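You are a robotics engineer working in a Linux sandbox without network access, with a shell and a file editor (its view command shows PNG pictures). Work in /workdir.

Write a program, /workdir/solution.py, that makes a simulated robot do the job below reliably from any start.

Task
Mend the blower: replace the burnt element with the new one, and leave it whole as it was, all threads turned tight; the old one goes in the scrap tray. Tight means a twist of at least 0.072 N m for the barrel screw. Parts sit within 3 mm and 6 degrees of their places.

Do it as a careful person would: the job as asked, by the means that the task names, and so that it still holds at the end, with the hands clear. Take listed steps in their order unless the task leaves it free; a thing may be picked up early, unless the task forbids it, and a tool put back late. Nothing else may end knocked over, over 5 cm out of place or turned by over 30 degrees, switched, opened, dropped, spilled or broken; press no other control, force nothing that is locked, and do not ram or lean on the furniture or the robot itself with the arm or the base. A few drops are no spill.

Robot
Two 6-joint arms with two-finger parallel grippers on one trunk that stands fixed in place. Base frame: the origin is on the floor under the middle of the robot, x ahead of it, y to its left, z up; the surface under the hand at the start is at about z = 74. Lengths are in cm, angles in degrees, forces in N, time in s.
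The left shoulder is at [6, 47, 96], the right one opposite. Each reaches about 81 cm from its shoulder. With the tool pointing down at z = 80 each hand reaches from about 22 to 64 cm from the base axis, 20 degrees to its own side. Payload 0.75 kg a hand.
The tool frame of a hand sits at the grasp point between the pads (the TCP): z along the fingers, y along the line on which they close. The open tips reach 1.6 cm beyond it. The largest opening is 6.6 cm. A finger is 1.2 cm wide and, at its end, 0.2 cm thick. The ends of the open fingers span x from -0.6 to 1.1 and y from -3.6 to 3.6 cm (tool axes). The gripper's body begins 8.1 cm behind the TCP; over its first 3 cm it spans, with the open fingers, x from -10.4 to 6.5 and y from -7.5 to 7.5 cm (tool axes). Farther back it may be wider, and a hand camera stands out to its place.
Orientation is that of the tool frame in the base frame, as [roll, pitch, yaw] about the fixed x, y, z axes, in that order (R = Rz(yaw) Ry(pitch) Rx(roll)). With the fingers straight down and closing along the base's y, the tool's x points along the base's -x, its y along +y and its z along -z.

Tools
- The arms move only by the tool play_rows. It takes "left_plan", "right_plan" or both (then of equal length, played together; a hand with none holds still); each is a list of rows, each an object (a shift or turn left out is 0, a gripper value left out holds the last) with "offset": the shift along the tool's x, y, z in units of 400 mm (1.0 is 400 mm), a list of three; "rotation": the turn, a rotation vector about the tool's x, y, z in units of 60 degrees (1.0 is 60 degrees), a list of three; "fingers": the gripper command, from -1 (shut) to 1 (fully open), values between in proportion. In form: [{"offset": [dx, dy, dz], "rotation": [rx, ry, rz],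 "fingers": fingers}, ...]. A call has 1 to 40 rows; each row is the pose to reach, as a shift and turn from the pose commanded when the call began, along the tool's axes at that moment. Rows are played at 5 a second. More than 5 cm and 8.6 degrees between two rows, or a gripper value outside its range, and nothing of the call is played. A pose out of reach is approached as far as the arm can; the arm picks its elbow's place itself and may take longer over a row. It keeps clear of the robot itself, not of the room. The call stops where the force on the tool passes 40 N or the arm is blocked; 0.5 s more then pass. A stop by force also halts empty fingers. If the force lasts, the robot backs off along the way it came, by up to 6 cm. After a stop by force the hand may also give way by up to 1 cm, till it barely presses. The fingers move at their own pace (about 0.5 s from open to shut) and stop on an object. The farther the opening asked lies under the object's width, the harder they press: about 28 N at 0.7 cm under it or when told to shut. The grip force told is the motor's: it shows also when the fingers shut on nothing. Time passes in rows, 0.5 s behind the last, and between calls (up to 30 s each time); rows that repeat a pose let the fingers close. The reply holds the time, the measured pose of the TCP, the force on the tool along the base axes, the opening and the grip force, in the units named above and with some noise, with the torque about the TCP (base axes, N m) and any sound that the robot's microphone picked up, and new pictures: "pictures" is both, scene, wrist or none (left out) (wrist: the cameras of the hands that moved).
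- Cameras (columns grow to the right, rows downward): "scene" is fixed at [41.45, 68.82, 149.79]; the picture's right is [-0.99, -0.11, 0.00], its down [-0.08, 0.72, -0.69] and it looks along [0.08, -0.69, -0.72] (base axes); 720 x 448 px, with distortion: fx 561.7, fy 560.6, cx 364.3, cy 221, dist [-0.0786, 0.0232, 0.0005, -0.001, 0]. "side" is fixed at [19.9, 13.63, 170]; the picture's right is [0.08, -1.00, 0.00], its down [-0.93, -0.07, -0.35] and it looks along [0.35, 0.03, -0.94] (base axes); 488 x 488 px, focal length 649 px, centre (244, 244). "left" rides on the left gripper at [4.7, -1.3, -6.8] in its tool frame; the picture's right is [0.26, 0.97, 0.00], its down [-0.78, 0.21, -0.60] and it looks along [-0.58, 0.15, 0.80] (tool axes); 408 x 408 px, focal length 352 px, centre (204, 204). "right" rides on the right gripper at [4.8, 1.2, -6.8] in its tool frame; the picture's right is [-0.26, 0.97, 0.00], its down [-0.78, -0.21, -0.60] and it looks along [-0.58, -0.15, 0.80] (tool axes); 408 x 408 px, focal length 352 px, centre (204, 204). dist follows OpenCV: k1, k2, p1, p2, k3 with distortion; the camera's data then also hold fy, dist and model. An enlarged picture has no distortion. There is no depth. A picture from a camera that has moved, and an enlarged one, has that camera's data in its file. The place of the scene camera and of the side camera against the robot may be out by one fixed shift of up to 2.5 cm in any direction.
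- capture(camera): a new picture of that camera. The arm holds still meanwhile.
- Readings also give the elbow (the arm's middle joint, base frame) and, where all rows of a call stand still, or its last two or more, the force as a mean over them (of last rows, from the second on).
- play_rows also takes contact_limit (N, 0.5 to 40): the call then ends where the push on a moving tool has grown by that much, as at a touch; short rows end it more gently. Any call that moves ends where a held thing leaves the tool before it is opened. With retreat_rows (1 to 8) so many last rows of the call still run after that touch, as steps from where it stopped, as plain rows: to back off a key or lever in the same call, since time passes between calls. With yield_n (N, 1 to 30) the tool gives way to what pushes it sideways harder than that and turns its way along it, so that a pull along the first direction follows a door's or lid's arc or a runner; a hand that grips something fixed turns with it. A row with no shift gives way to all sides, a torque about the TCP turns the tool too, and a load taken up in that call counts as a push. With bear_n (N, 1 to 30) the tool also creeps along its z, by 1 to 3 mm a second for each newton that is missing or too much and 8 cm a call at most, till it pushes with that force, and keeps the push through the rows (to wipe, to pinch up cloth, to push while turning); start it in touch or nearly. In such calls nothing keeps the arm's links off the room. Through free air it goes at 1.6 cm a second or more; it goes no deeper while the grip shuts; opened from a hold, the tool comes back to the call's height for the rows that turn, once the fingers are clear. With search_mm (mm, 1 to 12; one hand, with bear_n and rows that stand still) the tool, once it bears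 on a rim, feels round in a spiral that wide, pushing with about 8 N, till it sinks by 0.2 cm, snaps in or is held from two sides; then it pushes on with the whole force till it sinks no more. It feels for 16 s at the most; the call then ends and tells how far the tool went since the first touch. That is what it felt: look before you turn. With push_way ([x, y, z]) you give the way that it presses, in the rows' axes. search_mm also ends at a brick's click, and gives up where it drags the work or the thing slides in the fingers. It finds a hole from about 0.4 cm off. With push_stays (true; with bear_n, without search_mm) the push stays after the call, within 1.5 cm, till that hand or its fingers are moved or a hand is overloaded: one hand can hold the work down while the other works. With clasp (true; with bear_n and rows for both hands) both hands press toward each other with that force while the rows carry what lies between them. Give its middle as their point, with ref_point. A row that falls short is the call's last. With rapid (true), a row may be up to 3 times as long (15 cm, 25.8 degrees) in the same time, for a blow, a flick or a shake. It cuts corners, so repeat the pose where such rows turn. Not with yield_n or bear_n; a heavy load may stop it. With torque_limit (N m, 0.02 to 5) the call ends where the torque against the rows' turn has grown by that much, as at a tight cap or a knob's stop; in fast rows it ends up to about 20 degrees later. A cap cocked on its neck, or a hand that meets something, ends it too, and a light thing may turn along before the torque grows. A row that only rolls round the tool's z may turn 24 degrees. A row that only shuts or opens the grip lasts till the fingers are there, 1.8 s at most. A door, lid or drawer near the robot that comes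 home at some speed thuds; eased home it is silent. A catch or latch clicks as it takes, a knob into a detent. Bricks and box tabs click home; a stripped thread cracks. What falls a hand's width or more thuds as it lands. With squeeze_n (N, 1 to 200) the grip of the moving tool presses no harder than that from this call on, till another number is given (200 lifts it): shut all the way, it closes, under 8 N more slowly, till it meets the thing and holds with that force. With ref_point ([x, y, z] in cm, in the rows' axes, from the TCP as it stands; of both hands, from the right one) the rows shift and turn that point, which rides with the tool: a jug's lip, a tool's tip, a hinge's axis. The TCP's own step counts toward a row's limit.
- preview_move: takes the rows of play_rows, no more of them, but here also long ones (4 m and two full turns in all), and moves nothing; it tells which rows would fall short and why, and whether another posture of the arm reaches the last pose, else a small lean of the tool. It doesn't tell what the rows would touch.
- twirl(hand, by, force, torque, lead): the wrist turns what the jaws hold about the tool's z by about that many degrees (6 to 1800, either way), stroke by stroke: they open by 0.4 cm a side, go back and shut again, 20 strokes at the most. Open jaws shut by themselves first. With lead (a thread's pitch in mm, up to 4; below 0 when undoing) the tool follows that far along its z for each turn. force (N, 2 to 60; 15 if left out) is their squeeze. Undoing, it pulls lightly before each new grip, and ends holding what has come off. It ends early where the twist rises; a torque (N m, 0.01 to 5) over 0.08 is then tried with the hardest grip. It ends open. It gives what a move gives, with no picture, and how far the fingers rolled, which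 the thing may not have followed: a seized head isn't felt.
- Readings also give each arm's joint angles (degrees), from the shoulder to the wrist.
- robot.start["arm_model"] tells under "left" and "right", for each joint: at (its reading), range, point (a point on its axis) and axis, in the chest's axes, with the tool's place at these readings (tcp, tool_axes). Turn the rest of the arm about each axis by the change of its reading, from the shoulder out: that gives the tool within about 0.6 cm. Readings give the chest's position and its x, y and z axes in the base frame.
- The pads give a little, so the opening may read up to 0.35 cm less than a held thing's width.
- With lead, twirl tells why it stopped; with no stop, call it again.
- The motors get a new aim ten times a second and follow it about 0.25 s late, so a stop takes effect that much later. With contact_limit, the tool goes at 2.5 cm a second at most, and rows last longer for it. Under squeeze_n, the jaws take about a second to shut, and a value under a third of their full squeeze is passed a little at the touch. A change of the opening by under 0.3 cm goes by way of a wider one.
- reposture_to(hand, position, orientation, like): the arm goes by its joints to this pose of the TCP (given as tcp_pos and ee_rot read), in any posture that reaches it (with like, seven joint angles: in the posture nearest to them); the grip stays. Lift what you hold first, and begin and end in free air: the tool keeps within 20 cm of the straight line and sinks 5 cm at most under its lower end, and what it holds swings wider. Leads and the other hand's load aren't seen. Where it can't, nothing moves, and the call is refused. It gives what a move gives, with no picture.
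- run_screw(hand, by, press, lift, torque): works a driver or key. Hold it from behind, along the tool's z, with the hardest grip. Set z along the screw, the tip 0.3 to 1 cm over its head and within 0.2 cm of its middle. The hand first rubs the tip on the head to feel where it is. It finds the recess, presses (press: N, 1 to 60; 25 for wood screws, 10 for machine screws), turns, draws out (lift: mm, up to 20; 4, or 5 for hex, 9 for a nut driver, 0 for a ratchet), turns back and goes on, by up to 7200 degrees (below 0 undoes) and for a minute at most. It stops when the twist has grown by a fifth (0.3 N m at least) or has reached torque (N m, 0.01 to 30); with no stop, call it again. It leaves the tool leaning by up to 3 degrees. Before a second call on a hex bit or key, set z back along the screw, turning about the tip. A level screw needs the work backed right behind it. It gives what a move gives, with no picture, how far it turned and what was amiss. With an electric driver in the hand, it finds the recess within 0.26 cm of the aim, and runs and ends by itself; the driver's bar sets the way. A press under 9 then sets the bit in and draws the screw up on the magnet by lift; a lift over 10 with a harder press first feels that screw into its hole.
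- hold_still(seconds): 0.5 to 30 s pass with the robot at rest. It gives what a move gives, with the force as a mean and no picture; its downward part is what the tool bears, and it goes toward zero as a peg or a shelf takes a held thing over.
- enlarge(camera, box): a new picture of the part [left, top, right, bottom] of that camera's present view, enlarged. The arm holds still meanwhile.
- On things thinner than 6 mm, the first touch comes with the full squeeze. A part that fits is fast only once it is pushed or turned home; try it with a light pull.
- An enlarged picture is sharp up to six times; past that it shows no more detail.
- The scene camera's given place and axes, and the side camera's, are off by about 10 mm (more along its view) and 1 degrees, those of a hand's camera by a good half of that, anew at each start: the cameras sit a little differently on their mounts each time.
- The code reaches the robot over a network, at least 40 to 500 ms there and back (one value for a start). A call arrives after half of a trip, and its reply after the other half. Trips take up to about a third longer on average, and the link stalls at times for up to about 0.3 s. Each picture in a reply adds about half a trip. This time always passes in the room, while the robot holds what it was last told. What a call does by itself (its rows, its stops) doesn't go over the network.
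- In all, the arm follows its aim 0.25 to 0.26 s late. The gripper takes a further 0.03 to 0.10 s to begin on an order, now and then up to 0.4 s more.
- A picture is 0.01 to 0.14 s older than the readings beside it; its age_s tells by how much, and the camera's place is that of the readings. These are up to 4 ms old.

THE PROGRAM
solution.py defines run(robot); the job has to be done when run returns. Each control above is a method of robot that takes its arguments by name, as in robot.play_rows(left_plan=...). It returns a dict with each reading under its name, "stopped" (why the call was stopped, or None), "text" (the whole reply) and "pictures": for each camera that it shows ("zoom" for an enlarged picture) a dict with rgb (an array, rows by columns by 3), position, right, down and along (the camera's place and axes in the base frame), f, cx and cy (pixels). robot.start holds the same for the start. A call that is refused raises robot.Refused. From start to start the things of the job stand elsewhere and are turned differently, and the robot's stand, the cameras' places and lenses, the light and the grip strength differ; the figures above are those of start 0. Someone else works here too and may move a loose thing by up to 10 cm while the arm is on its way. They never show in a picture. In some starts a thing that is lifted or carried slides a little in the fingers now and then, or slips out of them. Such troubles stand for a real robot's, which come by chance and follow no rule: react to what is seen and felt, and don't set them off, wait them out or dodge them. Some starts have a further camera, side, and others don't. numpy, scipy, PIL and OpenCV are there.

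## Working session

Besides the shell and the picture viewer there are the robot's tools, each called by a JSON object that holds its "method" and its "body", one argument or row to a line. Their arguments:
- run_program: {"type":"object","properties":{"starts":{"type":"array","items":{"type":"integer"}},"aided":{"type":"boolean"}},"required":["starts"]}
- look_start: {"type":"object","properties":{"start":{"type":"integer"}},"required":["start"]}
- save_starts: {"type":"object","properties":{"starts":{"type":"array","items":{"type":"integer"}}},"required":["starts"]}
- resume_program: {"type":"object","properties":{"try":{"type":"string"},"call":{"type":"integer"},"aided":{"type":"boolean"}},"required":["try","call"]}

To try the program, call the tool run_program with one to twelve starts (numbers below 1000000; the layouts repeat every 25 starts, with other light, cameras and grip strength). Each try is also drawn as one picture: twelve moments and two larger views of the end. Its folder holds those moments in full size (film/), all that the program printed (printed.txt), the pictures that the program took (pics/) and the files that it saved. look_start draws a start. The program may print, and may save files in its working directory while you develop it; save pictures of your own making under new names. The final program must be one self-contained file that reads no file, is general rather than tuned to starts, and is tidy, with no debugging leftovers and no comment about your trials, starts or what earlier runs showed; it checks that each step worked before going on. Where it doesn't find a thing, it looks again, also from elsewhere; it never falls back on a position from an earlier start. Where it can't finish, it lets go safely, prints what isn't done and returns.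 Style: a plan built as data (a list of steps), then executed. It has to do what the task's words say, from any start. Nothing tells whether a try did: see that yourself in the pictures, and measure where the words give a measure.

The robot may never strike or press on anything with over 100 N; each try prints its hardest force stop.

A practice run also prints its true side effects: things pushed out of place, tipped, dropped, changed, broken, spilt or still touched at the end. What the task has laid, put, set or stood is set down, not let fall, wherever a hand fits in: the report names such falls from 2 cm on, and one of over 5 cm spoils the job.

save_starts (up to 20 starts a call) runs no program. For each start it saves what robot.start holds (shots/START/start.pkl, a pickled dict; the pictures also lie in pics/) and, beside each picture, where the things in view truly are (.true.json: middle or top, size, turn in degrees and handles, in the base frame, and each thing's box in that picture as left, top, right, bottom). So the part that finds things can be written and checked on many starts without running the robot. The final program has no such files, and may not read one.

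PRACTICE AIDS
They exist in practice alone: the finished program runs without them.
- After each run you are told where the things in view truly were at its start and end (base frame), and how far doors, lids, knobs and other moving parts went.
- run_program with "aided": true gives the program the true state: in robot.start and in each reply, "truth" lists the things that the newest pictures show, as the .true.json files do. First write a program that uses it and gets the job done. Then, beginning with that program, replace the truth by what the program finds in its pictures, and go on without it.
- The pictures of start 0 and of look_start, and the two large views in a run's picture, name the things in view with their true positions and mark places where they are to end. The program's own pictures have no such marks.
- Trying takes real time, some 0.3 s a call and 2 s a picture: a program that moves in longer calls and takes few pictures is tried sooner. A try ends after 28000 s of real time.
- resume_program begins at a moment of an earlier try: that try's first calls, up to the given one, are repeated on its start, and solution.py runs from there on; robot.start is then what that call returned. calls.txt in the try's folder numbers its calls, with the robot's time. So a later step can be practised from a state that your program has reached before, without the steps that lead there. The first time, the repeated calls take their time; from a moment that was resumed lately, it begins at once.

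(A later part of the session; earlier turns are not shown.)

```bash
cd /workdir; cat dev/src/c_shapes.py dev/src/d_models.py dev/src/e_vision.py
```

```text
# ---------------------------------------------------------------- shapes

# What sets a surface off from its surroundings: a mix of red, green and blue that is higher on it.
# A ragged outline is pale, and serves to find a thing but not to measure its place.
ANY, PALE, RAGGED, DARK, WARM, COOL, GREEN, NOT_GREEN, NONE = range(9)
TONES = np.array([[0.58] * 3] * 3 + [[-0.58] * 3, [1, 0, -1], [-1, 0, 1], [-1, 1, 0], [1, -1, 0]], np.float32)


def circle(corners=48):
    angles = np.linspace(0, 2 * np.pi, corners, endpoint=False)
    return np.c_[np.cos(angles), np.sin(angles)]


def oblong(length, width, corner=0.01):
    """The outline of a rectangle with rounded corners."""
    angles = np.radians([[quarter + part for part in (0, 30, 60, 90)] for quarter in (0, 90, 180, 270)])
    centres = vec([1, 1], [-1, 1], [-1, -1], [1, -1]) * (vec(length, width) / 2 - corner)
    return (centres[:, None] + corner * np.dstack([np.cos(angles), np.sin(angles)])).reshape(-1, 2)


def skin(rings, tone, marks=(), solid=True):
    """The faces and edges of a surface through a stack of rings, listed from its foot to its top.

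    The tone is that of its outline. Marks name the rings that also show where they are not on the
    outline, each with the tone of what follows it. A solid surface hides what lies behind it.
    """
    rings, marks = np.asarray(rings, float), dict(marks)
    count, corners = rings.shape[:2]
    beside = np.roll(rings, -1, axis=1)
    quads = np.stack([rings[:-1], beside[:-1], beside[1:], rings[1:]], axis=2).reshape(-1, 4, 3)
    face = np.arange(len(quads)).reshape(count - 1, corners)
    below, above = np.vstack([face[:1], face]), np.vstack([face, face[-1:]])
    onward = np.gradient((rings + beside) / 2, axis=0)
    return {"quads": quads, "solid": np.full(len(quads), solid), "dark": np.full(len(quads), tone == DARK),
            "ends": np.vstack([np.stack([rings, beside], 2).reshape(-1, 2, 3), quads[:, [0, 3]]]),
            "faces": np.vstack([np.c_[below.ravel(), above.ravel()],
                                np.c_[np.roll(face, 1, axis=1).ravel(), face.ravel()]]),
            "onward": np.vstack([onward.reshape(-1, 3), np.zeros((len(quads), 3))]),
            "mark": np.r_[np.repeat([marks.get(k, NONE) for k in range(count)], corners),
                          np.full(len(quads), NONE)],
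            "tone": np.full(count * corners + len(quads), tone)}


def loft(outline, profile, tone, at=(0, 0), solid=True):
    """A surface made of one outline at several sizes: the profile lists (scale, z) or (scale, z, mark)."""
    rings = [np.c_[outline * level[0] + at, np.full(len(outline), level[1])] for level in profile]
    return skin(rings, tone, {k: level[2] for k, level in enumerate(profile) if len(level) > 2}, solid)


def lathe(profile, tone, at=(0, 0), solid=True):
    return loft(circle(48 if max(level[0] for level in profile) > 0.6 else 16), profile, tone, at, solid)


def spot(radius, at, z):
    """A dark hole in a level face."""
    return lathe([(radius, z, DARK), (0, z)], NONE, at, solid=False)


def placed(part, R, at):
    return {**part, "quads": part["quads"] @ R.T + at, "ends": part["ends"] @ R.T + at, "onward": part["onward"] @ R.T}


class Model:
    """The surfaces of one rigid thing."""

    def __init__(self, *skins):
        first = np.cumsum([0] + [len(part["quads"]) for part in skins])
        self.faces = np.vstack([part["faces"] + shift for part, shift in zip(skins, first)])
        self.quads, self.solid, self.dark, self.ends, self.onward, self.mark, self.tone = (
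            np.concatenate([part[key] for part in skins])
            for key in ("quads", "solid", "dark", "ends", "onward", "mark", "tone"))
        self.normals = unit(np.cross(self.quads[:, 2] - self.quads[:, 0], self.quads[:, 3] - self.quads[:, 1]))
        self.top = self.quads[..., 2].max()
        self.middle = Z * self.top / 2

    def cloud(self):
        """Points all over the surface; closer together on small faces and near the origin."""
        points = []
        for a, b, c, d in self.quads[self.solid]:
            spacing = np.clip(0.1 * min(map(norm, (a, b, c, d, c - a))), 0.3, 1)
            u = np.linspace(0, 1, int(max(norm(b - a), norm(c - d)) / spacing) + 2)[:, None, None]
            v = np.linspace(0, 1, int(max(norm(d - a), norm(c - b)) / spacing) + 2)[:, None]
            points.append(((a + u * (b - a)) * (1 - v) + (d + u * (c - d)) * v).reshape(-1, 3))
        points = np.vstack(points)
        return points[np.unique(np.round(points / 0.3), axis=0, return_index=True)[1]]

    def facing(self, eye):
        return np.sum(self.normals * (eye - self.quads[:, 0]), axis=1) > 0

    def edges(self, eye):
        """The edges that show from this point: their ends, the way out across them and their tone."""
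        front = self.facing(eye)[self.faces]
        outline = front[:, 0] != front[:, 1]
        tone = np.where(outline, self.tone, np.where(front[:, 0], self.mark, NONE))
        outward = np.where(outline[:, None], self.normals[self.faces].sum(axis=1), -self.onward)
        shown = (tone != NONE) & (np.linalg.norm(self.ends[:, 1] - self.ends[:, 0], axis=1) > 1e-3)
        return self.ends[shown], outward[shown], tone[shown]


def hidden(points, quads, margin=0.12):
    """Which points, seen from the origin, lie behind one of these faces (which face the origin)."""
    if not len(quads) or not len(points):
        return np.zeros(len(points), bool)
    rays = unit(points).astype(np.float32)
    sides = np.cross(quads, np.roll(quads, -1, axis=1)).astype(np.float32)
    inside = np.ones((len(rays), len(quads)), bool)
    for k in range(4):
        inside &= rays @ sides[:, k].T <= 0
    ray, face = np.nonzero(inside)
    normals = np.cross(quads[face, 2] - quads[face, 0], quads[face, 3] - quads[face, 1])
    slope = np.minimum(np.sum(normals * rays[ray], axis=1), -1e-9)
    depth = np.sum(normals * quads[face, 0], axis=1) / slope
    behind = (depth > 0) & (depth < np.linalg.norm(points[ray], axis=1) - margin)
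    return np.bincount(ray[behind], minlength=len(points)) > 0


# ---------------------------------------------------------------- the kit

# The kit's own frame has x along the blower's handle. Each part of the stack has its origin at
# the middle of its foot, the blower at the middle of the plate on which the stack stands.
PLATE_HEIGHT = 9.5
SCREW_HOLES = vec(0, 3.1, 0), vec(0, -3.1, 0)
BAR_TOP = vec(-11.55, 17.05, 0.6)
TRAY_FLOOR = 0.4
TABLE_HEIGHT = 74.9
BEYOND_MAT = np.array([(21 + 0.6 * z, y, z) for y in range(-44, 45, 2) for z in range(0, 22, 2)], float)


def board_model():
    parts = [loft(oblong(33.9, 83.8), [(1, 0, GREEN), (0, 0)], NONE, (-1.5, 0), solid=False),
             loft(oblong(1.77, 6.8, 0.4), [(0, 0), (1, 0), (1, 0.6), (0, 0.6)], WARM, BAR_TOP[:2])]
    parts += [spot(0.225, BAR_TOP[:2] + (0, y), 0.6) for y in (-2.2, 2.2)]
    for x in (6.53, -1.5):
        parts.append(loft(oblong(3.2, 3.2, 0.4), [(0, 0), (1, 0), (1, 0.97), (0, 0.97)], WARM, (x, -16.05)))
        parts += [spot(0.18, (x + hole, -16.05), 0.97) for hole in (-0.6, 0.6)]
    return Model(*parts)


def blower_model():
    handle = loft(oblong(4.07, 3.39, 1.07), [(1, 4.2), (1, 12.88), (0.87, 13.64), (0.62, 13.97), (0, 13.97)], WARM)
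    parts = [loft(oblong(12.95, 13.95, 0.34), [(0, -9.5), (1, -9.5), (1, -8.48), (0, -8.48)], NOT_GREEN),
             lathe([(4.5, -8.48), (4.5, -6.85), (3.84, -6.85)], NONE),
             lathe([(3.84, -6.85, WARM), (4.1, -5.52), (4.1, -1.19, COOL)], WARM),
             lathe([(4.1, -1.19), (4.1, 0), (0, 0)], ANY),
             placed(handle, turn([0, 90, 0]), vec(0, 0, -4.15)),
             loft(oblong(1.98, 1.05, 0.15), [(0, -1.94), (1, -1.94), (1, -1.54), (0, -1.54)], NOT_GREEN, (6.33, 0))]
    for side in (-1, 1):
        parts += [spot(0.255, (0, 3.1 * side), 0), spot(0.17, (0.6 * side, 0), 0)]
        parts += [lathe([(0, 0), (0.245, 0), (0.245, 0.18), (0.12, 0.33), (0, 0.33)], DARK, (1.4 * side, y))
                  for y in (-2.6, 2.6)]
    return Model(*parts)


def pins():
    return [lathe([(0, -0.9), (0.07, -0.87), (0.11, -0.78), (0.11, 0)], WARM, (x, 0)) for x in (-0.6, 0.6)]


def element_body(tone, coil_tone, coil_radius, collars=(0.83, 4.59), step_tone=NONE):
    low, high = collars
    return [lathe([(0, 0), (1.1, 0), (1.155, 0.06), (1.155, low, step_tone), (coil_radius, low + 0.01)], tone),
            lathe([(coil_radius, low), (coil_radius, high)], coil_tone),
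            lathe([(coil_radius, high - 0.01), (1.145, high), (1.145, 5.04), (0.99, 5.2), (0, 5.2)], tone)]


def sleeve_model():
    """The sleeve with the diffuser that sits on it."""
    return Model(lathe([(0, 0), (1.38, 0), (1.38, 5.77, COOL)], WARM),
                 lathe([(1.4, 5.77), (1.4, 6.64), (1.27, 6.8), (0, 6.8)], ANY), spot(0.14, (0, 0), 6.8))


def barrel_model():
    half = np.vstack([[1.96 * heading(angle)[:2] for angle in range(-56, 57, 8)],
                      [(1.09, 3.16), (0.61, 3.635), (-0.61, 3.635), (-1.09, 3.16)]])
    flange = np.vstack([half, -half])
    return Model(lathe([(1.65, 0.35), (1.65, 7.3)], NONE), lathe([(1.44, 7.5), (1.44, 0)], NONE),
                 lathe([(1.65, 7.3), (1.65, 7.42), (1.57, 7.5), (1.44, 7.5, DARK)], ANY),
                 loft(flange, [(1, 0), (1, 0.38)], NONE), loft(flange, [(1, 0.38, PALE), (0.45, 0.38)], NONE),
                 *[lathe([(0.45, 0.39), (0.45, 0.8), (0, 0.8)], NONE, hole[:2]) for hole in SCREW_HOLES])


def guard_model():
    return Model(lathe([(3.75, 0), (4.1, 0), (4.1, 1.17), (2.2, 2.7), (2.155, 5.63), (1.985, 5.8), (1.69, 5.8),
                        (1.73, 2.65), (3.75, 1), (3.75, 0)], DARK))


def nozzle_model():
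    return Model(lathe([(0, 0), (1.4, 0), (1.4, 0.58), (1.647, 0.58), (1.647, 1.97), (0.74, 3.4), (0.75, 4.39),
                        (0.637, 4.4, DARK), (0, 4.4)], ANY))


def driver_model():
    """It stands on its tip. The shaft mirrors what is round it, so its outline is not used."""
    outline = np.sign(circle(32)) * np.abs(circle(32)) ** 0.77 * (0.953, 1)
    fins = [loft(circle(4) * size, [(0, 0), (0.3, 0.03), (0.82, 0.22), (1, 0.45), (1, 1.56)], DARK)
            for size in ((0.3, 0.065), (0.065, 0.3))]
    return Model(*fins, lathe([(0, 1.56), (0.295, 1.56), (0.295, 10.29)], NONE),
                 loft(outline, [(0, 10.29), (0.94, 10.29), (1.19, 10.5), (1.295, 10.8), (1.29, 11.3), (1.195, 12.1),
                                (1.235, 12.69, COOL)], WARM),
                 loft(outline, [(1.235, 12.69), (1.38, 13.5), (1.56, 14.7), (1.585, 16.2), (1.6, 18.77, WARM)], ANY),
                 loft(outline, [(1.6, 18.77), (1.595, 19.7), (1.275, 20.1), (0.95, 20.32), (0.7, 20.4), (0, 20.4)], WARM))


def tray_model():
    """Its walls alone."""
    outer, inner = oblong(12, 9, 0.72), oblong(11.5, 8.5, 0.5)
    rings = [np.c_[outline, np.full(len(outline), z)]
             for outline, z in ((0.94 * outer, 0), (outer, 2.8), (inner, 2.8), (0.94 * inner, TRAY_FLOOR))]
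    return Model(skin(rings[:3], NOT_GREEN, {0: NOT_GREEN}), skin(rings[2:], NONE))


def hand_model(gap):
    """The two fingers, the gripper's body and the camera, in the tool's frame."""
    knuckle = vec([2.6, 0.6, -8.1], [2.6, 4.4, -8.1], [-3.75, 4.4, -8.1], [-3.75, 0.6, -8.1])
    middle = vec([1.397, 0.394, -2], [1.397, 1.78, -2], [-1.589, 1.78, -2], [-1.589, 0.354, -2])
    tip = vec([0.686, 0, 1.6], [0.686, 0.163, 1.6], [-0.309, 0.163, 1.6], [-0.309, 0, 1.6])
    parts = [loft(oblong(16.9, 15), [(0, -14), (1, -14), (1, -8.1), (0, -8.1)], NONE, (-1.95, 0)),
             loft(oblong(5, 8), [(0, -12), (1, -12), (1, -5), (0, -5)], NONE, (5.8, 0)),
             lathe([(0, -23), (4, -23), (4, -14)], NONE)]
    for side in (1, -1):
        rings = ((np.array([knuckle, middle, tip, [tip.mean(axis=0)] * 4]) + Y * gap / 2) * (1, side, 1))[:, ::side]
        parts += [skin(rings[:2], NONE), skin(rings[1:], DARK)]
    return Model(*parts)


MODELS = {"board": board_model(), "blower": blower_model(),
          "burnt element": Model(*element_body(DARK, DARK, 1.08), *pins()),
          "new element": Model(*element_body(PALE, RAGGED, 1.04, step_tone=PALE), *pins()),
          "sleeve": sleeve_model(), "barrel": barrel_model(), "guard": guard_model(), "nozzle": nozzle_model(),
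          "driver": driver_model(), "tray": tray_model()}
PINS = Model(*pins())
# An element, as long as it is not known where its pins are.
SKETCHES = {"burnt element": Model(*element_body(DARK, DARK, 1.08, (0.65, 4.55))),
            "new element": Model(*element_body(PALE, RAGGED, 1.04, (0.65, 4.55)))}


# ---------------------------------------------------------------- pictures

# The faces that may hide something. A dark edge does not show before a hand, either.
Screen = collections.namedtuple("Screen", "things hands")
NO_SCREEN = Screen(np.zeros((0, 4, 3)), np.zeros((0, 4, 3)))


class View:
    """One picture, and the fitting of a model's edges to it. Poses are in the camera's frame."""

    def __init__(self, picture):
        self.rgb = picture["rgb"].astype(np.float32)
        self.f = picture["f"]
        self.centre = vec(picture["cx"], picture["cy"]) - 0.5
        self.size = vec(*self.rgb.shape[1::-1])
        self.random = np.random.default_rng(0)
        self.slope_maps = {}

    def project(self, points):
        return self.centre + self.f * points[..., :2] / np.maximum(points[..., 2:], 0.5)

    def ray(self, pixels):
        flat = (np.asarray(pixels, float) - self.centre) / self.f
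        return unit(np.concatenate([flat, np.ones(flat.shape[:-1] + (1,))], axis=-1))

    def within(self, pixels, border=0):
        return np.all((pixels > border) & (pixels < self.size - 1 - border), axis=-1)

    def colours(self, pixels):
        flat = pixels.reshape(len(pixels), -1, 2).astype(np.float32)
        found = cv2.remap(self.rgb, flat, None, cv2.INTER_LINEAR, borderMode=cv2.BORDER_REPLICATE)
        return found.reshape(pixels.shape[:-1] + (3,))

    def patch(self, p, R, half):
        """The brightness on a square round the origin of a frame's xy plane, as if seen from straight above."""
        x, y = np.meshgrid(*[np.arange(-half, half + 0.01, 0.04)] * 2)
        return self.colours(self.project(np.dstack([x, y, 0 * x]) @ R.T + p)).mean(axis=2)

    def trace(self, model, p, R, screen, border=3, most=500):
        """Points along the model's visible edges: in its own frame, with their normals and tones."""
        eye = -R.T @ p
        ends, outward, tone = model.edges(eye)
        seen = ends @ R.T + p
        span = np.linalg.norm(seen[:, 1] - seen[:, 0], axis=1)
        pieces = np.ceil(span / 0.5).astype(int)
        edge = np.repeat(np.arange(len(ends)), pieces)
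        rank = np.arange(len(edge)) - np.repeat(np.cumsum(pieces) - pieces, pieces)
        shares = (rank[:, None] + [0, 1]) / pieces[edge, None]
        parts = ends[edge, :1] + shares[..., None] * (ends[edge, 1:] - ends[edge, :1])
        seen = parts @ R.T + p
        pixels = self.project(seen)
        way = pixels[:, 1] - pixels[:, 0]
        length = np.linalg.norm(way, axis=1) * (seen[..., 2].min(axis=1) > 1.5)
        length *= self.within(pixels[:, 0], -20) | self.within(pixels[:, 1], -20)
        run = np.r_[0, np.cumsum(length)]
        stations = np.arange(1, run[-1], max(2.5, run[-1] / most))
        part = np.searchsorted(run, stations) - 1
        share = ((stations - run[part]) / length[part])[:, None]
        local = parts[part, 0] * (1 - share) + parts[part, 1] * share
        points = local @ R.T + p
        normals = unit(way[part, ::-1] * [1, -1])
        out = self.project(points + 0.01 * unit(outward[edge[part]]) @ R.T) - self.project(points)
        normals *= np.where(np.sum(normals * out, axis=1) < 0, -1, 1)[:, None]
        front = model.solid & model.facing(eye)
        own = model.quads[front] @ R.T + p
        keep = self.within(self.project(points), border) & ~hidden(points, own)
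        aside = np.c_[normals, np.zeros(len(points))] * points[:, 2:] * 3.5 / self.f
        for side in (-1, 1):
            keep[keep] = ~hidden((points + side * aside)[keep], np.concatenate(screen), 0.25)
        tones = tone[edge[part]]
        dim = keep & np.isin(tones, (ANY, DARK, NOT_GREEN))
        keep[dim] = ~hidden(50 * (points + aside / 2)[dim], np.concatenate([screen.hands, own[model.dark[front]]]))
        return local[keep], normals[keep], tones[keep]

    def shifts(self, points, pivot):
        """How the points' pixels move with a shift of the model and a turn about the pivot."""
        x, y, z = points.T
        lens = self.f / z[:, None, None] * np.stack([np.c_[z / z, 0 * z, -x / z], np.c_[0 * z, z / z, -y / z]], 1)
        return np.concatenate([lens, np.radians(np.cross((points - pivot)[:, None], lens))], axis=2)

    def slopes(self, blur):
        if blur not in self.slope_maps:
            soft = cv2.GaussianBlur(self.rgb, (0, 0), blur) @ TONES.T
            self.slope_maps[blur] = np.stack(np.gradient(soft, axis=(1, 0)), axis=-1) * blur / 7
        return self.slope_maps[blur]

    def agreement(self, pixels, normals, tones, blur):
        """How well each of many placings of the same edge points lies on edges of the picture."""
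        column, row = np.moveaxis(np.clip(pixels + 0.5, 0, self.size - 1).astype(int), -1, 0)
        slope = self.slopes(blur)[row, column, tones]
        across = -np.sum(slope * normals, axis=-1)
        askew = np.abs(slope[..., 0] * normals[..., 1] - slope[..., 1] * normals[..., 0])
        strength = np.maximum(np.where(tones == ANY, 0.7 * np.abs(across), across) - 0.6 * askew, 0)
        return np.mean(strength / (1 + strength) * self.within(pixels), axis=-1)

    def search(self, model, p, R, spread, screen):
        """The shift and turn, among those that the spread allows, at which the model agrees best."""
        local, normals, tones = self.trace(model, p, R, screen, border=-20, most=220)
        if len(local) < 15:
            return np.zeros(6)
        points = local @ R.T + p
        root = np.linalg.cholesky(spread)
        J = self.shifts(points, p) @ root
        _, reach, modes = np.linalg.svd(J.reshape(-1, 6) / np.sqrt(len(points)), full_matrices=False)
        if reach[0] < 1:
            return np.zeros(6)
        J = (J @ modes.T).reshape(-1, 6).astype(np.float32)
        pixels = self.project(points).astype(np.float32)
        count = int(np.clip(60 * np.prod(np.maximum(reach / 2.5, 1)), 400, 6000))
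        trials = 1.3 * self.random.standard_normal((count, 6))
        for blur in (3, 3, 2, 2, 1, 1) if reach[0] > 4 else (2, 1, 1):
            placed = pixels + (trials.astype(np.float32) @ J.T).reshape(len(trials), -1, 2)
            score = self.agreement(placed, normals, tones, blur) - 0.002 * np.sum(trials ** 2, axis=1)
            best = trials[np.argsort(-score)[:30]]
            steps = np.minimum(0.9 * blur / np.maximum(reach, 1e-6), 0.5)
            trials = np.vstack([best, np.repeat(best, 20, axis=0) + steps * self.random.standard_normal((600, 6))])
        return root @ modes.T @ best[0]

    def scan(self, model, places, R):
        """How well the model agrees with the picture at each of these places, turned as given."""
        seen = self.within(self.project(places), 8) & (places[:, 2] > 3)
        scores = np.zeros(len(places))
        if not seen.any():
            return scores
        cells = (self.project(places) // 110) @ (1, 100)
        for cell in np.unique(cells[seen]):
            group = seen & (cells == cell)
            local, normals, tones = self.trace(model, places[group].mean(axis=0), R, NO_SCREEN, -500, 110)
            if len(local) >= 15:
                pixels = self.project((places[group, None] + local @ R.T).astype(np.float32))
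                scores[group] = self.agreement(pixels, normals, tones, 3)
        return scores

    def likeness(self, model, p, R, screen):
        """How well a model that is mostly in view agrees with the picture."""
        local, normals, tones = self.trace(model, p, R, screen)
        if len(local) < 15 + 0.55 * len(self.trace(model, p, R, NO_SCREEN, -500)[0]):
            return 0
        return self.agreement(self.project(local @ R.T + p), normals, tones, 2)

    def nearest_edges(self, pixels, normals, tones, reach):
        """How far along its normal each point's edge lies, and how strong it is."""
        steps = np.arange(-reach - 2, reach + 2.01, 0.5)
        line = pixels[:, None] + steps[:, None] * normals[:, None]
        tangents = normals[:, None, ::-1] * [1, -1]
        profile = sum(self.colours(line + k * tangents) for k in (-1, 0, 1)) / 3
        kernel = vec(1, 2.6, 3, 1.9, 0, -1.9, -3, -2.6, -1) / 19.7
        fall = np.lib.stride_tricks.sliding_window_view(profile, 9, axis=1) @ kernel
        steps = steps[4:-4]
        strength = np.where((tones == ANY)[:, None], np.linalg.norm(fall, axis=2),
                            np.einsum("nkc,nc->nk", fall, TONES[tones]))
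        strength = np.where((tones == PALE)[:, None], np.maximum(strength, -0.5 * strength), strength)
        before, peak, after = strength[:, :-2], strength[:, 1:-1], strength[:, 2:]
        merit = np.sqrt(np.clip(peak, 0, 40)) * np.exp(-(steps[1:-1] / reach) ** 2)
        merit *= (peak >= before) & (peak > after)
        best = np.arange(len(pixels)), merit.argmax(axis=1)
        bend = np.minimum(before[best] - 2 * peak[best] + after[best], -1e-6)
        return steps[1:-1][best[1]] + 0.25 * (before[best] - after[best]) / bend, peak[best] * (merit[best] > 0)

    def fit(self, model, p, R, spread, screen):
        """Fits a model that is expected at this pose, give or take the spread (a covariance).

        Returns its shift and turn, their covariance, the share of its edges found, and their number.
        """
        change, prior = self.search(model, p, R, spread, screen), np.linalg.inv(spread)
        for reach, retrace in ((5, True), (4, False), (3, True), (2.5, False), (2, False)):
            at, axes = p + change[:3], turn(change[3:]) @ R
            if retrace:
                traced = self.trace(model, at, axes, screen)
                local, normals, tones = (part[traced[2] != RAGGED] for part in traced)
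                if len(local) < 15:
                    return np.zeros(6), spread, 0.0, 0
            points = local @ axes.T + at
            noise = np.hypot(0.45, 0.012 * self.f / points[:, 2])
            miss, strength = self.nearest_edges(self.project(points), normals, tones, reach + np.median(noise))
            J = np.einsum("ni,nij->nj", normals, self.shifts(points, at))
            miss, start = np.where(strength > 0, miss, 99), change
            for _ in range(4):
                left = (miss - J @ (change - start)) / noise
                trust = np.clip((strength - 1.5) / 6, 0, 1) / (1 + (left / (0.6 * reach)) ** 2) ** 2
                weight = trust / noise ** 2 * min(0.35, 60 / len(points))
                information = prior + (J.T * weight) @ J
                change = np.linalg.solve(information, (J.T * weight) @ (miss + J @ start))
        found = (np.abs(left) < 2) & (strength > 3)
        return change, np.linalg.inv(information), float(found.mean()), len(points)
```

```bash
cd /workdir; cat dev/src/f_world.py dev/src/g_room.py
```

```text
# ---------------------------------------------------------------- what is known

def play_about(pivot, effect):
    """Restates shifts and turns about a pivot (the columns) as shifts and turns about the origin."""
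    return np.vstack([effect[:3] + np.radians(np.cross(pivot, effect[3:].T)).T, effect[3:]])


class Thing:
    """A rigid thing. Its pose is held in the frame of its parent: a thing, an arm, or the base (None)."""

    def __init__(self, name, model, slot):
        self.name, self.model, self.slot = name, model, slot
        self.parent = self.p = self.R = None


class World:
    """One Kalman filter over the errors of both arms and the poses of all things."""

    ARM_SPREAD = np.r_[1, 2, 2.5, 2, 2.5, 2, 0, [0.008] * 4, 0, 0.35, 0.35, 0.8, [0.45] * 3, [0.08] * 3, [0.15] * 3]
    JITTER = np.diag(vec(0.008, 0.008, 0.02, 0.03, 0.03, 0.03) ** 2)

    def __init__(self, link):
        self.link = link
        self.left, self.right = self.arms = Arm(link, "left"), Arm(link, "right")
        self.slots = {arm: slice(k * ARM_ERRORS, (k + 1) * ARM_ERRORS) for k, arm in enumerate(self.arms)}
        self.things = {name: Thing(name, model, slice(2 * ARM_ERRORS + 6 * k, 2 * ARM_ERRORS + 6 * k + 6))
                       for k, (name, model) in enumerate(MODELS.items())}
        self.spread = np.diag(np.r_[self.ARM_SPREAD, self.ARM_SPREAD, np.zeros(6 * len(MODELS))] ** 2)
        self.joints = {arm: arm.q for arm in self.arms}
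        self.mounts = {}
        for arm in self.arms:
            p, R = arm.pose()
            at, axes = self.camera_as_read(link.robot.start["pictures"][arm.side])
            self.mounts[arm] = R.T @ (at - p), R.T @ axes

    def __getitem__(self, name):
        return self.things[name]

    def riders(self, parent):
        return [thing for thing in self.things.values() if thing.parent is parent]

    @staticmethod
    def camera_as_read(picture):
        return vec(*picture["position"]), orthonormal(np.c_[picture["right"], picture["down"], picture["along"]])

    def put(self, thing, parent, p, R, spread, pivot=ORIGIN):
        """Starts afresh on a thing: its pose in its parent's frame, and how unsure that is."""
        thing.parent, thing.p, thing.R = parent, np.array(p, float), R
        self.spread[thing.slot, :] = self.spread[:, thing.slot] = 0
        self.loosen(thing, spread, pivot)

    def loosen(self, thing, spread, pivot=ORIGIN, axes=UPRIGHT):
        """Allows that a thing has shifted, and turned about a point of its own (in its parent's axes)."""
        effect = play_about(thing.R @ pivot, np.kron(np.eye(2), axes) * spread)
        self.spread[thing.slot, thing.slot] += effect @ effect.T

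    def doubt_arms(self):
        """Allows that the hands are not quite where they were thought to be."""
        for slot in self.slots.values():
            local = np.arange(slot.start, slot.stop)[LOCAL]
            self.spread[local, local] += (3 * self.ARM_SPREAD[LOCAL]) ** 2

    def relative(self, item, base):
        """The present pose of a thing or a hand in the frame of another."""
        self.catch_up()
        (p, R), (at, axes) = self.pose(item), self.pose(base)
        return axes.T @ (p - at), axes.T @ R

    def place_of(self, item, point=ORIGIN):
        p, R = self.relative(item, None)
        return p + R @ point

    def catch_up(self, arm=None, q=None):
        """Takes in the arms' readings. What was learnt of one posture fades as an arm leaves it."""
        for each in self.arms:
            joints = q if each is arm else each.q
            kept = np.exp(-norm((joints - self.joints[each]) * [1, 1, 1, 0.5, 0.5, 0.03]) / 40)
            local = np.arange(self.slots[each].start, self.slots[each].stop)[LOCAL]
            each.errors[LOCAL] *= kept
            self.spread[local, :] *= kept
            self.spread[:, local] *= kept
            self.spread[local, local] += (1 - kept ** 2) * self.ARM_SPREAD[LOCAL] ** 2
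            self.joints[each] = joints

    def pose(self, item, change=None):
        """The pose of a thing or a hand in the base frame, if the state were changed so."""
        change = np.zeros(len(self.spread)) if change is None else change
        if item is None:
            return np.zeros(3), np.eye(3)
        if isinstance(item, Arm):
            return item.pose_at(self.joints[item], item.errors + change[self.slots[item]])
        at, axes = self.pose(item.parent, change)
        own = change[item.slot]
        return at + axes @ (item.p + own[:3]), axes @ turn(own[3:]) @ item.R

    def camera(self, arm, change=None):
        change = np.zeros(len(self.spread)) if change is None else change
        p, R = self.pose(arm, change)
        error = (arm.errors + change[self.slots[arm]])[MOUNT]
        at, axes = self.mounts[arm]
        return p + R @ (at + axes @ error[:3]), R @ axes @ turn(error[3:])

    def seen_from(self, viewer, item, change=None):
        """The pose of a thing or a hand before an arm's camera, or on another thing."""
        p, R = self.pose(item, change)
        eye, axes = (self.camera if isinstance(viewer, Arm) else self.pose)(viewer, change)
        return axes.T @ (p - eye), axes.T @ R

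    def sensitivity(self, viewer, item, change=0):
        """That pose, how it changes with the state, and how unsure it is."""
        change = change + np.zeros(len(self.spread))
        p, R = self.seen_from(viewer, item, change)
        owners, A = set(), np.zeros((6, len(change)))
        for link in (viewer, item):
            while link is not None:
                owners.add(link)
                link = getattr(link, "parent", None)
        for owner in owners:
            slot = self.slots[owner] if isinstance(owner, Arm) else owner.slot
            for k in range(slot.start, slot.stop):
                probe = change.copy()
                probe[k] += 1e-3
                at, axes = self.seen_from(viewer, item, probe)
                skew = axes @ R.T
                A[:, k] = np.r_[at - p, np.degrees([skew[2, 1], skew[0, 2], skew[1, 0]])] / 1e-3
        return p, R, A, A @ self.spread @ A.T + self.JITTER

    def screen(self, arm, view, but):
        """The faces of all else that may hide something from this camera."""
        def faces(item, model):
            p, R = self.seen_from(arm, item)
            quads = model.quads[model.solid & model.facing(-R.T @ p)] @ R.T + p
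            pixels = view.project(quads)
            return quads[np.all((pixels.max(axis=1) > -25) & (pixels.min(axis=1) < view.size + 25), axis=1)
                         & (quads[..., 2].max(axis=1) > 0.5)
                         | (quads[..., 2].min(axis=1) < 0.5) & (quads[..., 2].max(axis=1) > 0.5)]

        things = [faces(thing, thing.model) for thing in self.things.values() if thing.p is not None and thing is not but]
        hands = [faces(hand, hand_model(hand.gap)) for hand in self.arms if hand is not but]
        return Screen(np.concatenate([NO_SCREEN.things, *things]), np.concatenate(hands))

    def accept(self, arm, picture):
        """Makes a hand camera's picture the present one."""
        at, axes = self.camera_as_read(picture)
        R = axes @ self.mounts[arm][1].T
        self.catch_up(arm, arm.chain.polish(at - R @ self.mounts[arm][0], R, arm.q, damping=1e-3))
        return View(picture)

    def snap(self, arm, around=None, width=None):
        """A new picture; with a point and a width in cm, an enlarged one of that part."""
        if around is None:
            return self.accept(arm, self.link.call("capture", camera=arm.side)["pictures"][arm.side])
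        self.catch_up()
        whole = View(self.link.robot.start["pictures"][arm.side])
        eye, axes = self.camera(arm)
        point = axes.T @ (around - eye)
        half = np.clip(whole.f * width / 2 / max(point[2], 1), 35, whole.size.min() / 2)
        middle = np.clip(whole.project(point), half, whole.size - half)
        box = np.r_[middle - half, middle + half].round().astype(int).tolist()
        return self.accept(arm, self.link.call("enlarge", camera=arm.side, box=box)["pictures"]["zoom"])

    def learn(self, viewer, item, place, axes, information):
        """Takes in a new estimate of a pose, and the information that has gone into it."""
        change = np.zeros(len(self.spread))
        for _ in range(2):
            p, R, A, spread = self.sensitivity(viewer, item, change)
            gain = np.linalg.solve(spread, A @ self.spread).T
            step = np.r_[place - p, rotvec(axes @ R.T)]
            change = gain @ (step + A @ change)
            if norm(step) < 1:
                break
        self.spread -= gain @ (spread - np.linalg.inv(np.linalg.inv(spread) + information)) @ gain.T
        self.spread = (self.spread + self.spread.T) / 2
        for arm in self.arms:
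            arm.errors += change[self.slots[arm]]
        for thing in self.things.values():
            if thing.p is not None:
                thing.p, thing.R = thing.p + change[thing.slot][:3], turn(change[thing.slot][3:]) @ thing.R

    def touch(self, thing, base, place, within):
        """Learns that a thing's origin is at this place on another, within so much along each axis."""
        p, R, _, spread = self.sensitivity(base, thing)
        information = np.diag(np.r_[1 / np.square(within), ORIGIN])
        step = np.linalg.solve(np.linalg.inv(spread) + information, information @ np.r_[place - p, ORIGIN])
        self.learn(base, thing, p + step[:3], turn(step[3:]) @ R, information)

    def match(self, arm, view, item):
        """Fits a thing, or a hand's fingers, in a picture: the share of its edges found, and what that tells."""
        model = hand_model(item.gap) if isinstance(item, Arm) else item.model
        p, R, _, spread = self.sensitivity(arm, item)
        step, narrowed, found, _ = view.fit(model, p, R, spread, self.screen(arm, view, item))
        lesson = p + step[:3], turn(step[3:]) @ R, np.linalg.inv(narrowed) - np.linalg.inv(spread)
        return found if step @ np.linalg.solve(spread, step) < 45 else 0, lesson

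    def observe(self, arm, view, item):
        """Learns from a picture of an item if enough of it is found; returns the share of its edges found."""
        found, lesson = self.match(arm, view, item)
        if found > 0.4:
            self.learn(arm, item, *lesson)
        return found

    def make_out(self, arm, view, thing, plays, pivot, needed, guesses=((0, 0, 0),)):
        """Learns from a picture of a thing that may have moved about a point of its own; returns whether it shows.

        It tries each of the plays, with each guess of a slide, a roll, and a swing about its parent's y.
        """
        before, best, state = (thing.p, thing.R, self.spread), needed - 0.08, None
        for (slide, roll, sway), play in itertools.product(guesses, plays):
            R = turn(Y * sway) @ thing.R @ turn(Z * roll)
            thing.p, thing.R, self.spread = thing.p + thing.R @ pivot + R @ (slide * Z - pivot), R, self.spread.copy()
            self.loosen(thing, play, pivot)
            found, lesson = self.match(arm, view, thing)
            if found > best + 0.08:
                best, state, chosen = found, (thing.p, thing.R, self.spread), lesson
            thing.p, thing.R, self.spread = before
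            if best > 0.78:
                break
        if state:
            thing.p, thing.R, self.spread = state
            self.learn(arm, thing, *chosen)
        return state is not None

    def find(self, arm, view, thing, rests, places, depth=0.25):
        """Searches a picture for a thing that rests on the mat, at one of these places in its parent's frame.

        The rests list the ways it may rest: the height of its middle, and its axes.
        """
        base, base_axes = self.seen_from(arm, thing.parent)
        model, screen = thing.model, self.screen(arm, view, thing)
        scores = np.array([view.scan(model, base + (places + height * Z - R @ model.middle) @ base_axes.T, base_axes @ R)
                           for height, R in rests])
        spread = vec(0.5 + depth / 2, 0.5 + depth / 2, depth, 1 + 2 * depth, 1 + 2 * depth, 6)
        best, pose = 1.15, None
        for _ in range(6):
            way, place = np.unravel_index(scores.argmax(), scores.shape)
            height, R = rests[way]
            p = places[place] + height * Z - R @ model.middle
            at, axes = base + base_axes @ p, base_axes @ R
            effect = np.kron(np.eye(2), base_axes) @ play_about(R @ model.middle, np.diag(spread))
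            step, _, found, _ = view.fit(model, at, axes, effect @ effect.T, screen)
            merit = found + view.likeness(model, at + step[:3], turn(step[3:]) @ axes, screen)
            if merit > best:
                best, pose = merit, (p + base_axes.T @ step[:3] * (1, 1, 0), turn(base_axes.T @ step[3:] * Z) @ R)
            alike = [norm(rotvec(R.T @ other)) < 50 for _, other in rests]
            scores[np.ix_(alike, np.linalg.norm(places - places[place], axis=1) < 2.5)] = 0
        if pose:
            self.put(thing, thing.parent, *pose, spread, model.middle)
        return pose is not None

    def pin_scores(self, arm, view, thing, flips):
        """How well an element's pins show for each way of turning it about its middle."""
        p, R = self.seen_from(arm, thing)
        model, screen, scores = thing.model, self.screen(arm, view, thing), []
        for flip in flips:
            at, axes = p + R @ (model.middle - flip @ model.middle), R @ flip
            body = model.quads[model.facing(-axes.T @ at) & (model.quads[..., 2].min(axis=1) >= 0)] @ axes.T + at
            _, _, found, count = view.fit(PINS, at, axes, np.diag(vec(0.04, 0.04, 0.04, 1, 1, 1) ** 2),
                                          Screen(np.concatenate([screen.things, body]), screen.hands))
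            scores.append(found * count / (count + 30))
        return np.array(scores)


# ---------------------------------------------------------------- keeping clear

class Room:
    """The free space round one hand and what it holds, as it is now."""

    # How far a way rises at its start, falls at its end, and keeps back toward the shoulder.
    DETOURS = [(0, 0, 0), (5, 0, 0), (0, 5, 0), (5, 5, 0), (12, 0, 0), (0, 12, 0), (12, 12, 0), (3, 3, 10),
               (22, 5, 0), (5, 22, 0), (12, 12, 12), (22, 22, 0), (22, 22, 12)]

    def __init__(self, world, arm, gap=None, but=()):
        world.catch_up()
        self.arm = arm
        self.own, others = [hand_model(arm.gap if gap is None else gap).cloud], [np.full((1, 3), 999.0)]
        for thing in world.things.values():
            if thing.p is None or thing in but:
                continue
            p, R = (thing.p, thing.R) if thing.parent is arm else world.pose(thing)
            (self.own if thing.parent is arm else others).append(thing.model.cloud @ R.T + p)
        for hand in world.arms:
            if hand is not arm and hand not in but:
                p, R = world.pose(hand)
                others.append(hand_model(hand.gap).cloud @ R.T + p)
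        self.floor = TABLE_HEIGHT
        if world["board"].p is not None:
            p, R = world.pose(world["board"])
            self.floor = p[2]
            others.append(BEYOND_MAT @ R.T + p)
        self.own, self.others = np.vstack(self.own), cKDTree(np.vstack(others))

    def clearance(self, p, R, most=3.0):
        """The least distance to another thing, with the tool at this pose."""
        return min(self.others.query(self.own @ R.T + p, distance_upper_bound=most)[0].min(), most)

    def height(self, p, R):
        return (self.own @ R[2]).min() + p[2] - self.floor

    def is_free(self, stops, margin):
        """Whether the way through these joint angles is free; its ends may be as tight as they are."""
        ends = [self.arm.pose_at(q) for q in (stops[0], stops[-1])]
        room = [min(self.clearance(*end), self.height(*end)) for end in ends]
        for a, b in zip(stops, stops[1:]):
            count = int(np.abs((b - a) * (1, 1, 1, 0.4, 0.5, 0.25)).max() / 2) + 2
            for share in np.linspace(0, 1, count):
                p, R = self.arm.pose_at(a + (b - a) * share)
                needed = min([margin] + [0.85 * free + 0.15 * norm(p - end[0]) for free, end in zip(room, ends)])
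                if min(self.clearance(p, R, margin), self.height(p, R)) < needed:
                    return False
        return True

    def aloft(self, q, lift, back):
        """Joint angles for the same axes, higher up and nearer to the shoulder."""
        p, R = self.arm.pose_at(q)
        inward = unit((self.arm.chain.shoulder - p) * (1, 1, 0))
        for extra in range(0, 30, 2):
            raised = self.arm.joints_for(p + lift * Z + (back + extra) * inward, R, q)
            if raised is not None:
                return raised
        return q

    def route(self, goal):
        """Joint angles through which the hand gets to the goal without touching anything."""
        here = self.arm.q
        p, R = self.arm.pose_at(here)
        drawn_back = [self.arm.joints_for(p - by * R[:, 2], R, here) for by in (3, 8)]
        starts = [[here]] + [[here, q] for q in drawn_back if q is not None]
        for margin, start, (rise, fall, back) in itertools.product((2.5, 1.2), starts, self.DETOURS):
            stops = start + [self.aloft(q, lift, back) for q, lift in ((start[-1], rise), (goal, fall)) if lift]
            if self.is_free(stops + [goal], margin):
                return stops[1:] + [goal]
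        raise Trouble(f"there is no free way for the {self.arm.side} hand")
```

```bash
cd /workdir; cat dev/src/h_look.py
```

```text
# ---------------------------------------------------------------- looking

def standing(name, yaws=(0,), foot=0.0):
    return [(foot + MODELS[name].middle[2], turn(Z * yaw)) for yaw in yaws]


def lying(height, yaws, rise=0.0):
    return [(height, frame(heading(yaw) + rise * Z, Z)) for yaw in yaws]


def disc(centre, radius):
    """Places all over the level round a centre."""
    steps = np.arange(-radius, radius, 0.55)
    return np.array([(centre[0] + x, centre[1] + y, 0) for x in steps for y in steps if np.hypot(x, y) < radius])


# The ways in which each thing may rest on the mat.
RESTS = {"driver": lying(1.35, range(0, 360, 9), rise=0.044), "tray": standing("tray", range(0, 180, 10)),
         "blower": standing("blower", range(0, 360, 9), PLATE_HEIGHT),
         "new element": lying(1.15, range(0, 180, 15)), "burnt element": lying(1.15, range(0, 180, 15)),
         "barrel": standing("barrel", range(0, 180, 15)), "sleeve": standing("sleeve"),
         "guard": standing("guard"), "nozzle": standing("nozzle")}
# The stack from the inside out, with the height of each part's foot over the plate.
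SEATS = {"burnt element": 0, "new element": 0, "sleeve": 0, "barrel": 0, "guard": 0, "nozzle": 6.9}
SHIFTED = vec(0.4, 0.4, 0.02, 0.1, 0.1, 4)
WELL_SEEN = 0.55


class Eyes:
    """Moves the hands through free air and finds things with their cameras."""

    def __init__(self, robot):
        self.link = Link(robot)
        self.world = World(self.link)
        self.left, self.right = self.world.arms
        self.board, self.blower = self.world["board"], self.world["blower"]
        self.last_seen = {"blower": (0, 0), "tray": (4, -26), "driver": (-9, -24), "new element": (4, -14)}

    def travel(self, arm, p, R, about=ORIGIN):
        """Takes a point of the tool to p, round whatever is in the way."""
        R = arm.leaned(p, R, about)
        for stop in Room(self.world, arm).route(arm.reach(p - R @ about, R)):
            arm.sweep(stop)

    def stand_by(self, arm):
        spot = arm.chain.shoulder + vec(24, -0.4 * arm.chain.shoulder[1], 10)
        if norm(arm.pose()[0] - spot) > 6:
            self.travel(arm, spot, downward(bearing(arm.chain.shoulder - spot)))

    def part_hands(self):
        """Both hands go to stand by. The left one goes first: it is the upper one where they meet."""
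        self.stand_by(self.left)
        self.stand_by(self.right)

    def face(self, arm, target, distance, side=0, tilt=0):
        """Aims a hand's camera at a point: from the shoulder's side, or from so many degrees round it."""
        at, axes = self.world.mounts[arm]
        sight = at + distance * axes @ unit(vec(0, -0.2, 1))
        room = Room(self.world, arm)
        for detour in (0, 30, -30, 60, -60, 100, -100):
            R = downward(bearing(arm.chain.shoulder - target) + side + detour) @ turn(Y * tilt)
            R = arm.leaned(target, R, sight)
            p = target - R @ sight
            if arm.joints_for(p, R) is not None and min(room.clearance(p, R), room.height(p, R)) > 1.5:
                return self.travel(arm, p, R)
        raise Trouble(f"the {arm.side} camera cannot be aimed at {np.round(target)}")

    def nearer_arm(self, target):
        """The free hand that is nearer to a point; the other one is taken out of its way."""
        free = [arm for arm in self.world.arms if self.held_by(arm) is None] or self.world.arms
        chosen = min(free, key=lambda arm: norm(arm.chain.shoulder - target))
        self.stand_by(self.other(chosen))
        return chosen

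    def other(self, arm):
        return self.right if arm is self.left else self.left

    def held_by(self, arm):
        return next(iter(self.world.riders(arm)), None)

    def see(self, arm, *items, around=None, width=None):
        """Takes a picture and learns from it; returns how much of the last item was found."""
        self.view = self.world.snap(arm, around, width)
        return [self.world.observe(arm, self.view, item) for item in items if self.is_known(item)][-1]

    @staticmethod
    def is_known(item):
        return isinstance(item, Arm) or item.p is not None

    def learn_mount(self, hand):
        """The fingers, at several openings, tell how the camera sits on the hand."""
        arm = getattr(self, hand)
        if arm is self.left:
            self.stand_by(self.right)
        for side in (0, 50, -50):
            self.face(arm, vec(44, 0.3 * arm.chain.shoulder[1], TABLE_HEIGHT), 44, side)
            found = []
            for opening in (3.2, 1.4, arm.OPENING):
                arm.set_fingers(opening)
                found.append(self.see(arm, arm))
            if min(found) > WELL_SEEN:
                return
        raise Trouble(f"the {arm.side} camera does not show its fingers clearly")

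    def find_kit(self):
        world, arm = self.world, self.left
        rests = [(TABLE_HEIGHT + height, R) for height, R in RESTS["blower"]]
        for x, y, side in ((45, 16, 0), (45, 16, -50), (45, 34, 0), (45, -2, 0), (30, 16, 0), (58, 16, 0)):
            self.face(arm, vec(x, y, TABLE_HEIGHT + 4), 44, side)
            view = world.snap(arm)
            if world.find(arm, view, self.blower, rests, disc((x, y), 20), depth=1.2):
                world.put(self.board, None, self.blower.p - PLATE_HEIGHT * Z, self.blower.R, (2, 2, 0.7, 0.1, 0.1, 3))
                world.put(self.blower, self.board, PLATE_HEIGHT * Z, UPRIGHT, (0.4, 0.4, 0.02, 0.03, 0.03, 3))
                for name, height in SEATS.items():
                    if name != "new element":
                        world.put(world[name], self.blower, height * Z, UPRIGHT, (0.04, 0.04, 0.03, 0.3, 0.3, 1))
                if all(world.observe(arm, view, thing) > 0.5 for thing in (self.blower, self.board)):
                    return
                for thing in world.things.values():
                    thing.parent = thing.p = None
        raise Trouble("the blower is not to be seen")

    def look_over(self, spot, distance, side):
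        """Looks at a spot of the mat with the nearer hand's camera; returns that arm, or None if it cannot."""
        target = self.world.place_of(self.board, spot)
        arm = self.nearer_arm(target)
        try:
            self.face(arm, target, distance, side, 15)
        except Trouble:
            return None
        self.see(arm, self.blower, self.board)
        return arm

    def seek(self, thing):
        """Searches the mat for a thing, first where it was last; a find has to show from a second side, too."""
        world, near, mistaken = self.world, self.last_seen[thing.name], [(999, 999, 0)]
        lookouts = [(*near[:2], 0), (*near[:2], 70), (0, 12, 0), (3, -18, -60), (-8, -22, 0), (0, 30, 0),
                    (6, 8, 80), (-8, 4, -70), (6, -32, 0)]
        thing.parent, thing.model = self.board, SKETCHES.get(thing.name, thing.model)
        room = Room(world, self.left, but=(self.board, self.right, thing, *world.riders(thing)))
        last = thing.p, thing.R
        for x, y, side in lookouts:
            arm = self.look_over(vec(x, y, 1), 38, side)
            (p, R), places = world.pose(self.board), disc((x, y), 17)
            free = (room.others.query((places + Z) @ R.T + p)[0] > 1) & (cKDTree(mistaken).query(places)[0] > 3)
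            if arm and world.find(arm, self.view, thing, RESTS[thing.name], places[free]):
                if abs(thing.R[2, 2]) < 0.5:
                    world.loosen(thing, (0, 0, 0, 0, 0, 10), axes=thing.R)
                world.observe(arm, self.view, thing)
                middle = thing.p + thing.R @ thing.model.middle
                arm = self.look_over(middle, 30, side - 50)
                if arm and world.make_out(arm, self.view, thing, [SHIFTED / 2], thing.model.middle, WELL_SEEN):
                    return
                mistaken.append(middle * (1, 1, 0))
                thing.p, thing.R = last
        raise Trouble(f"the {thing.name} is not to be seen")

    def find(self, name):
        if self.world[name].p is None:
            self.seek(self.world[name])

    def forget(self, thing):
        """Gives up what was believed of a thing, so that it is sought afresh."""
        p, R = self.world.relative(thing, self.board)
        self.last_seen[thing.name] = p + R @ thing.model.middle
        thing.parent, thing.p = self.board, None

    def lose(self, thing, why):
        self.forget(thing)
        raise Trouble(f"the {thing.name} {why}")

    def check_blower(self):
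        """Looks at the blower from afar, and seeks it if it is not where it was."""
        self.stand_by(self.right)
        self.face(self.left, self.world.place_of(self.blower), 34, 0, 15)
        self.world.loosen(self.blower, SHIFTED)
        if self.see(self.left, self.board, self.blower) < WELL_SEEN:
            self.seek(self.blower)

    def check_on(self, arm, thing, play=SHIFTED):
        """Looks at a thing that was left alone for a while, and learns where it is now."""
        self.see(arm, self.blower, self.board)
        if not self.world.make_out(arm, self.view, thing, (play, 3 * play), thing.model.middle, WELL_SEEN):
            self.lose(thing, "is not where it was")

    def find_pins(self, thing):
        """Learns from close by at which end of a lying element its pins are, and how they are rolled."""
        world, middle, thing.model = self.world, thing.model.middle, SKETCHES[thing.name]
        flips = [turn(X * end) @ turn(Z * roll) for end in (0, 180) for roll in range(0, 180, 12)]
        arm, scores = self.nearer_arm(world.place_of(thing, middle)), 0
        for side in (0, 60, -60, 120):
            self.face(arm, world.place_of(thing, middle), 19, side, 10)
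            self.check_on(arm, thing)
            self.see(arm, thing, around=world.place_of(thing, middle), width=10)
            scores = scores + world.pin_scores(arm, self.view, thing, flips)
            worse, better = sorted(np.reshape(scores, (2, -1)).max(axis=1))
            if better > 2 * worse + 0.7:
                flip, thing.model = flips[scores.argmax()], MODELS[thing.name]
                world.put(thing, self.board, thing.p + thing.R @ (middle - flip @ middle), thing.R @ flip,
                          (0.1, 0.1, 0.05, 1, 1, 1), middle)
                world.loosen(thing, (0, 0, 0, 0, 0, 6), axes=thing.R)
                world.observe(arm, self.view, thing)
                return
        self.lose(thing, "does not show its pins")

    def survey(self):
        """Learns from several views of the kit where the arms truly are."""
        world = self.world
        views = {self.left: ((0, -8, 34, 60, 0), (0, 10, 34, -80, 25), (0, 0, 30, 110, 15), (-4, 4, 28, 0, 20)),
                 self.right: ((0, -12, 40, 0, 0), (-6, -22, 30, 70, 20), (-2, -18, 30, -70, 5))}
        for arm in world.arms:
            found = []
            for x, y, distance, side, tilt in views[arm]:
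                self.face(arm, world.place_of(self.board, vec(x, y, 4)), distance, side, tilt)
                found.append(self.see(arm, self.blower, self.board))
                for name in ("guard", "nozzle"):
                    world.observe(arm, self.view, world[name])
            self.stand_by(arm)
            if max(found) < WELL_SEEN:
                raise Trouble(f"the {arm.side} camera does not show the kit")
```

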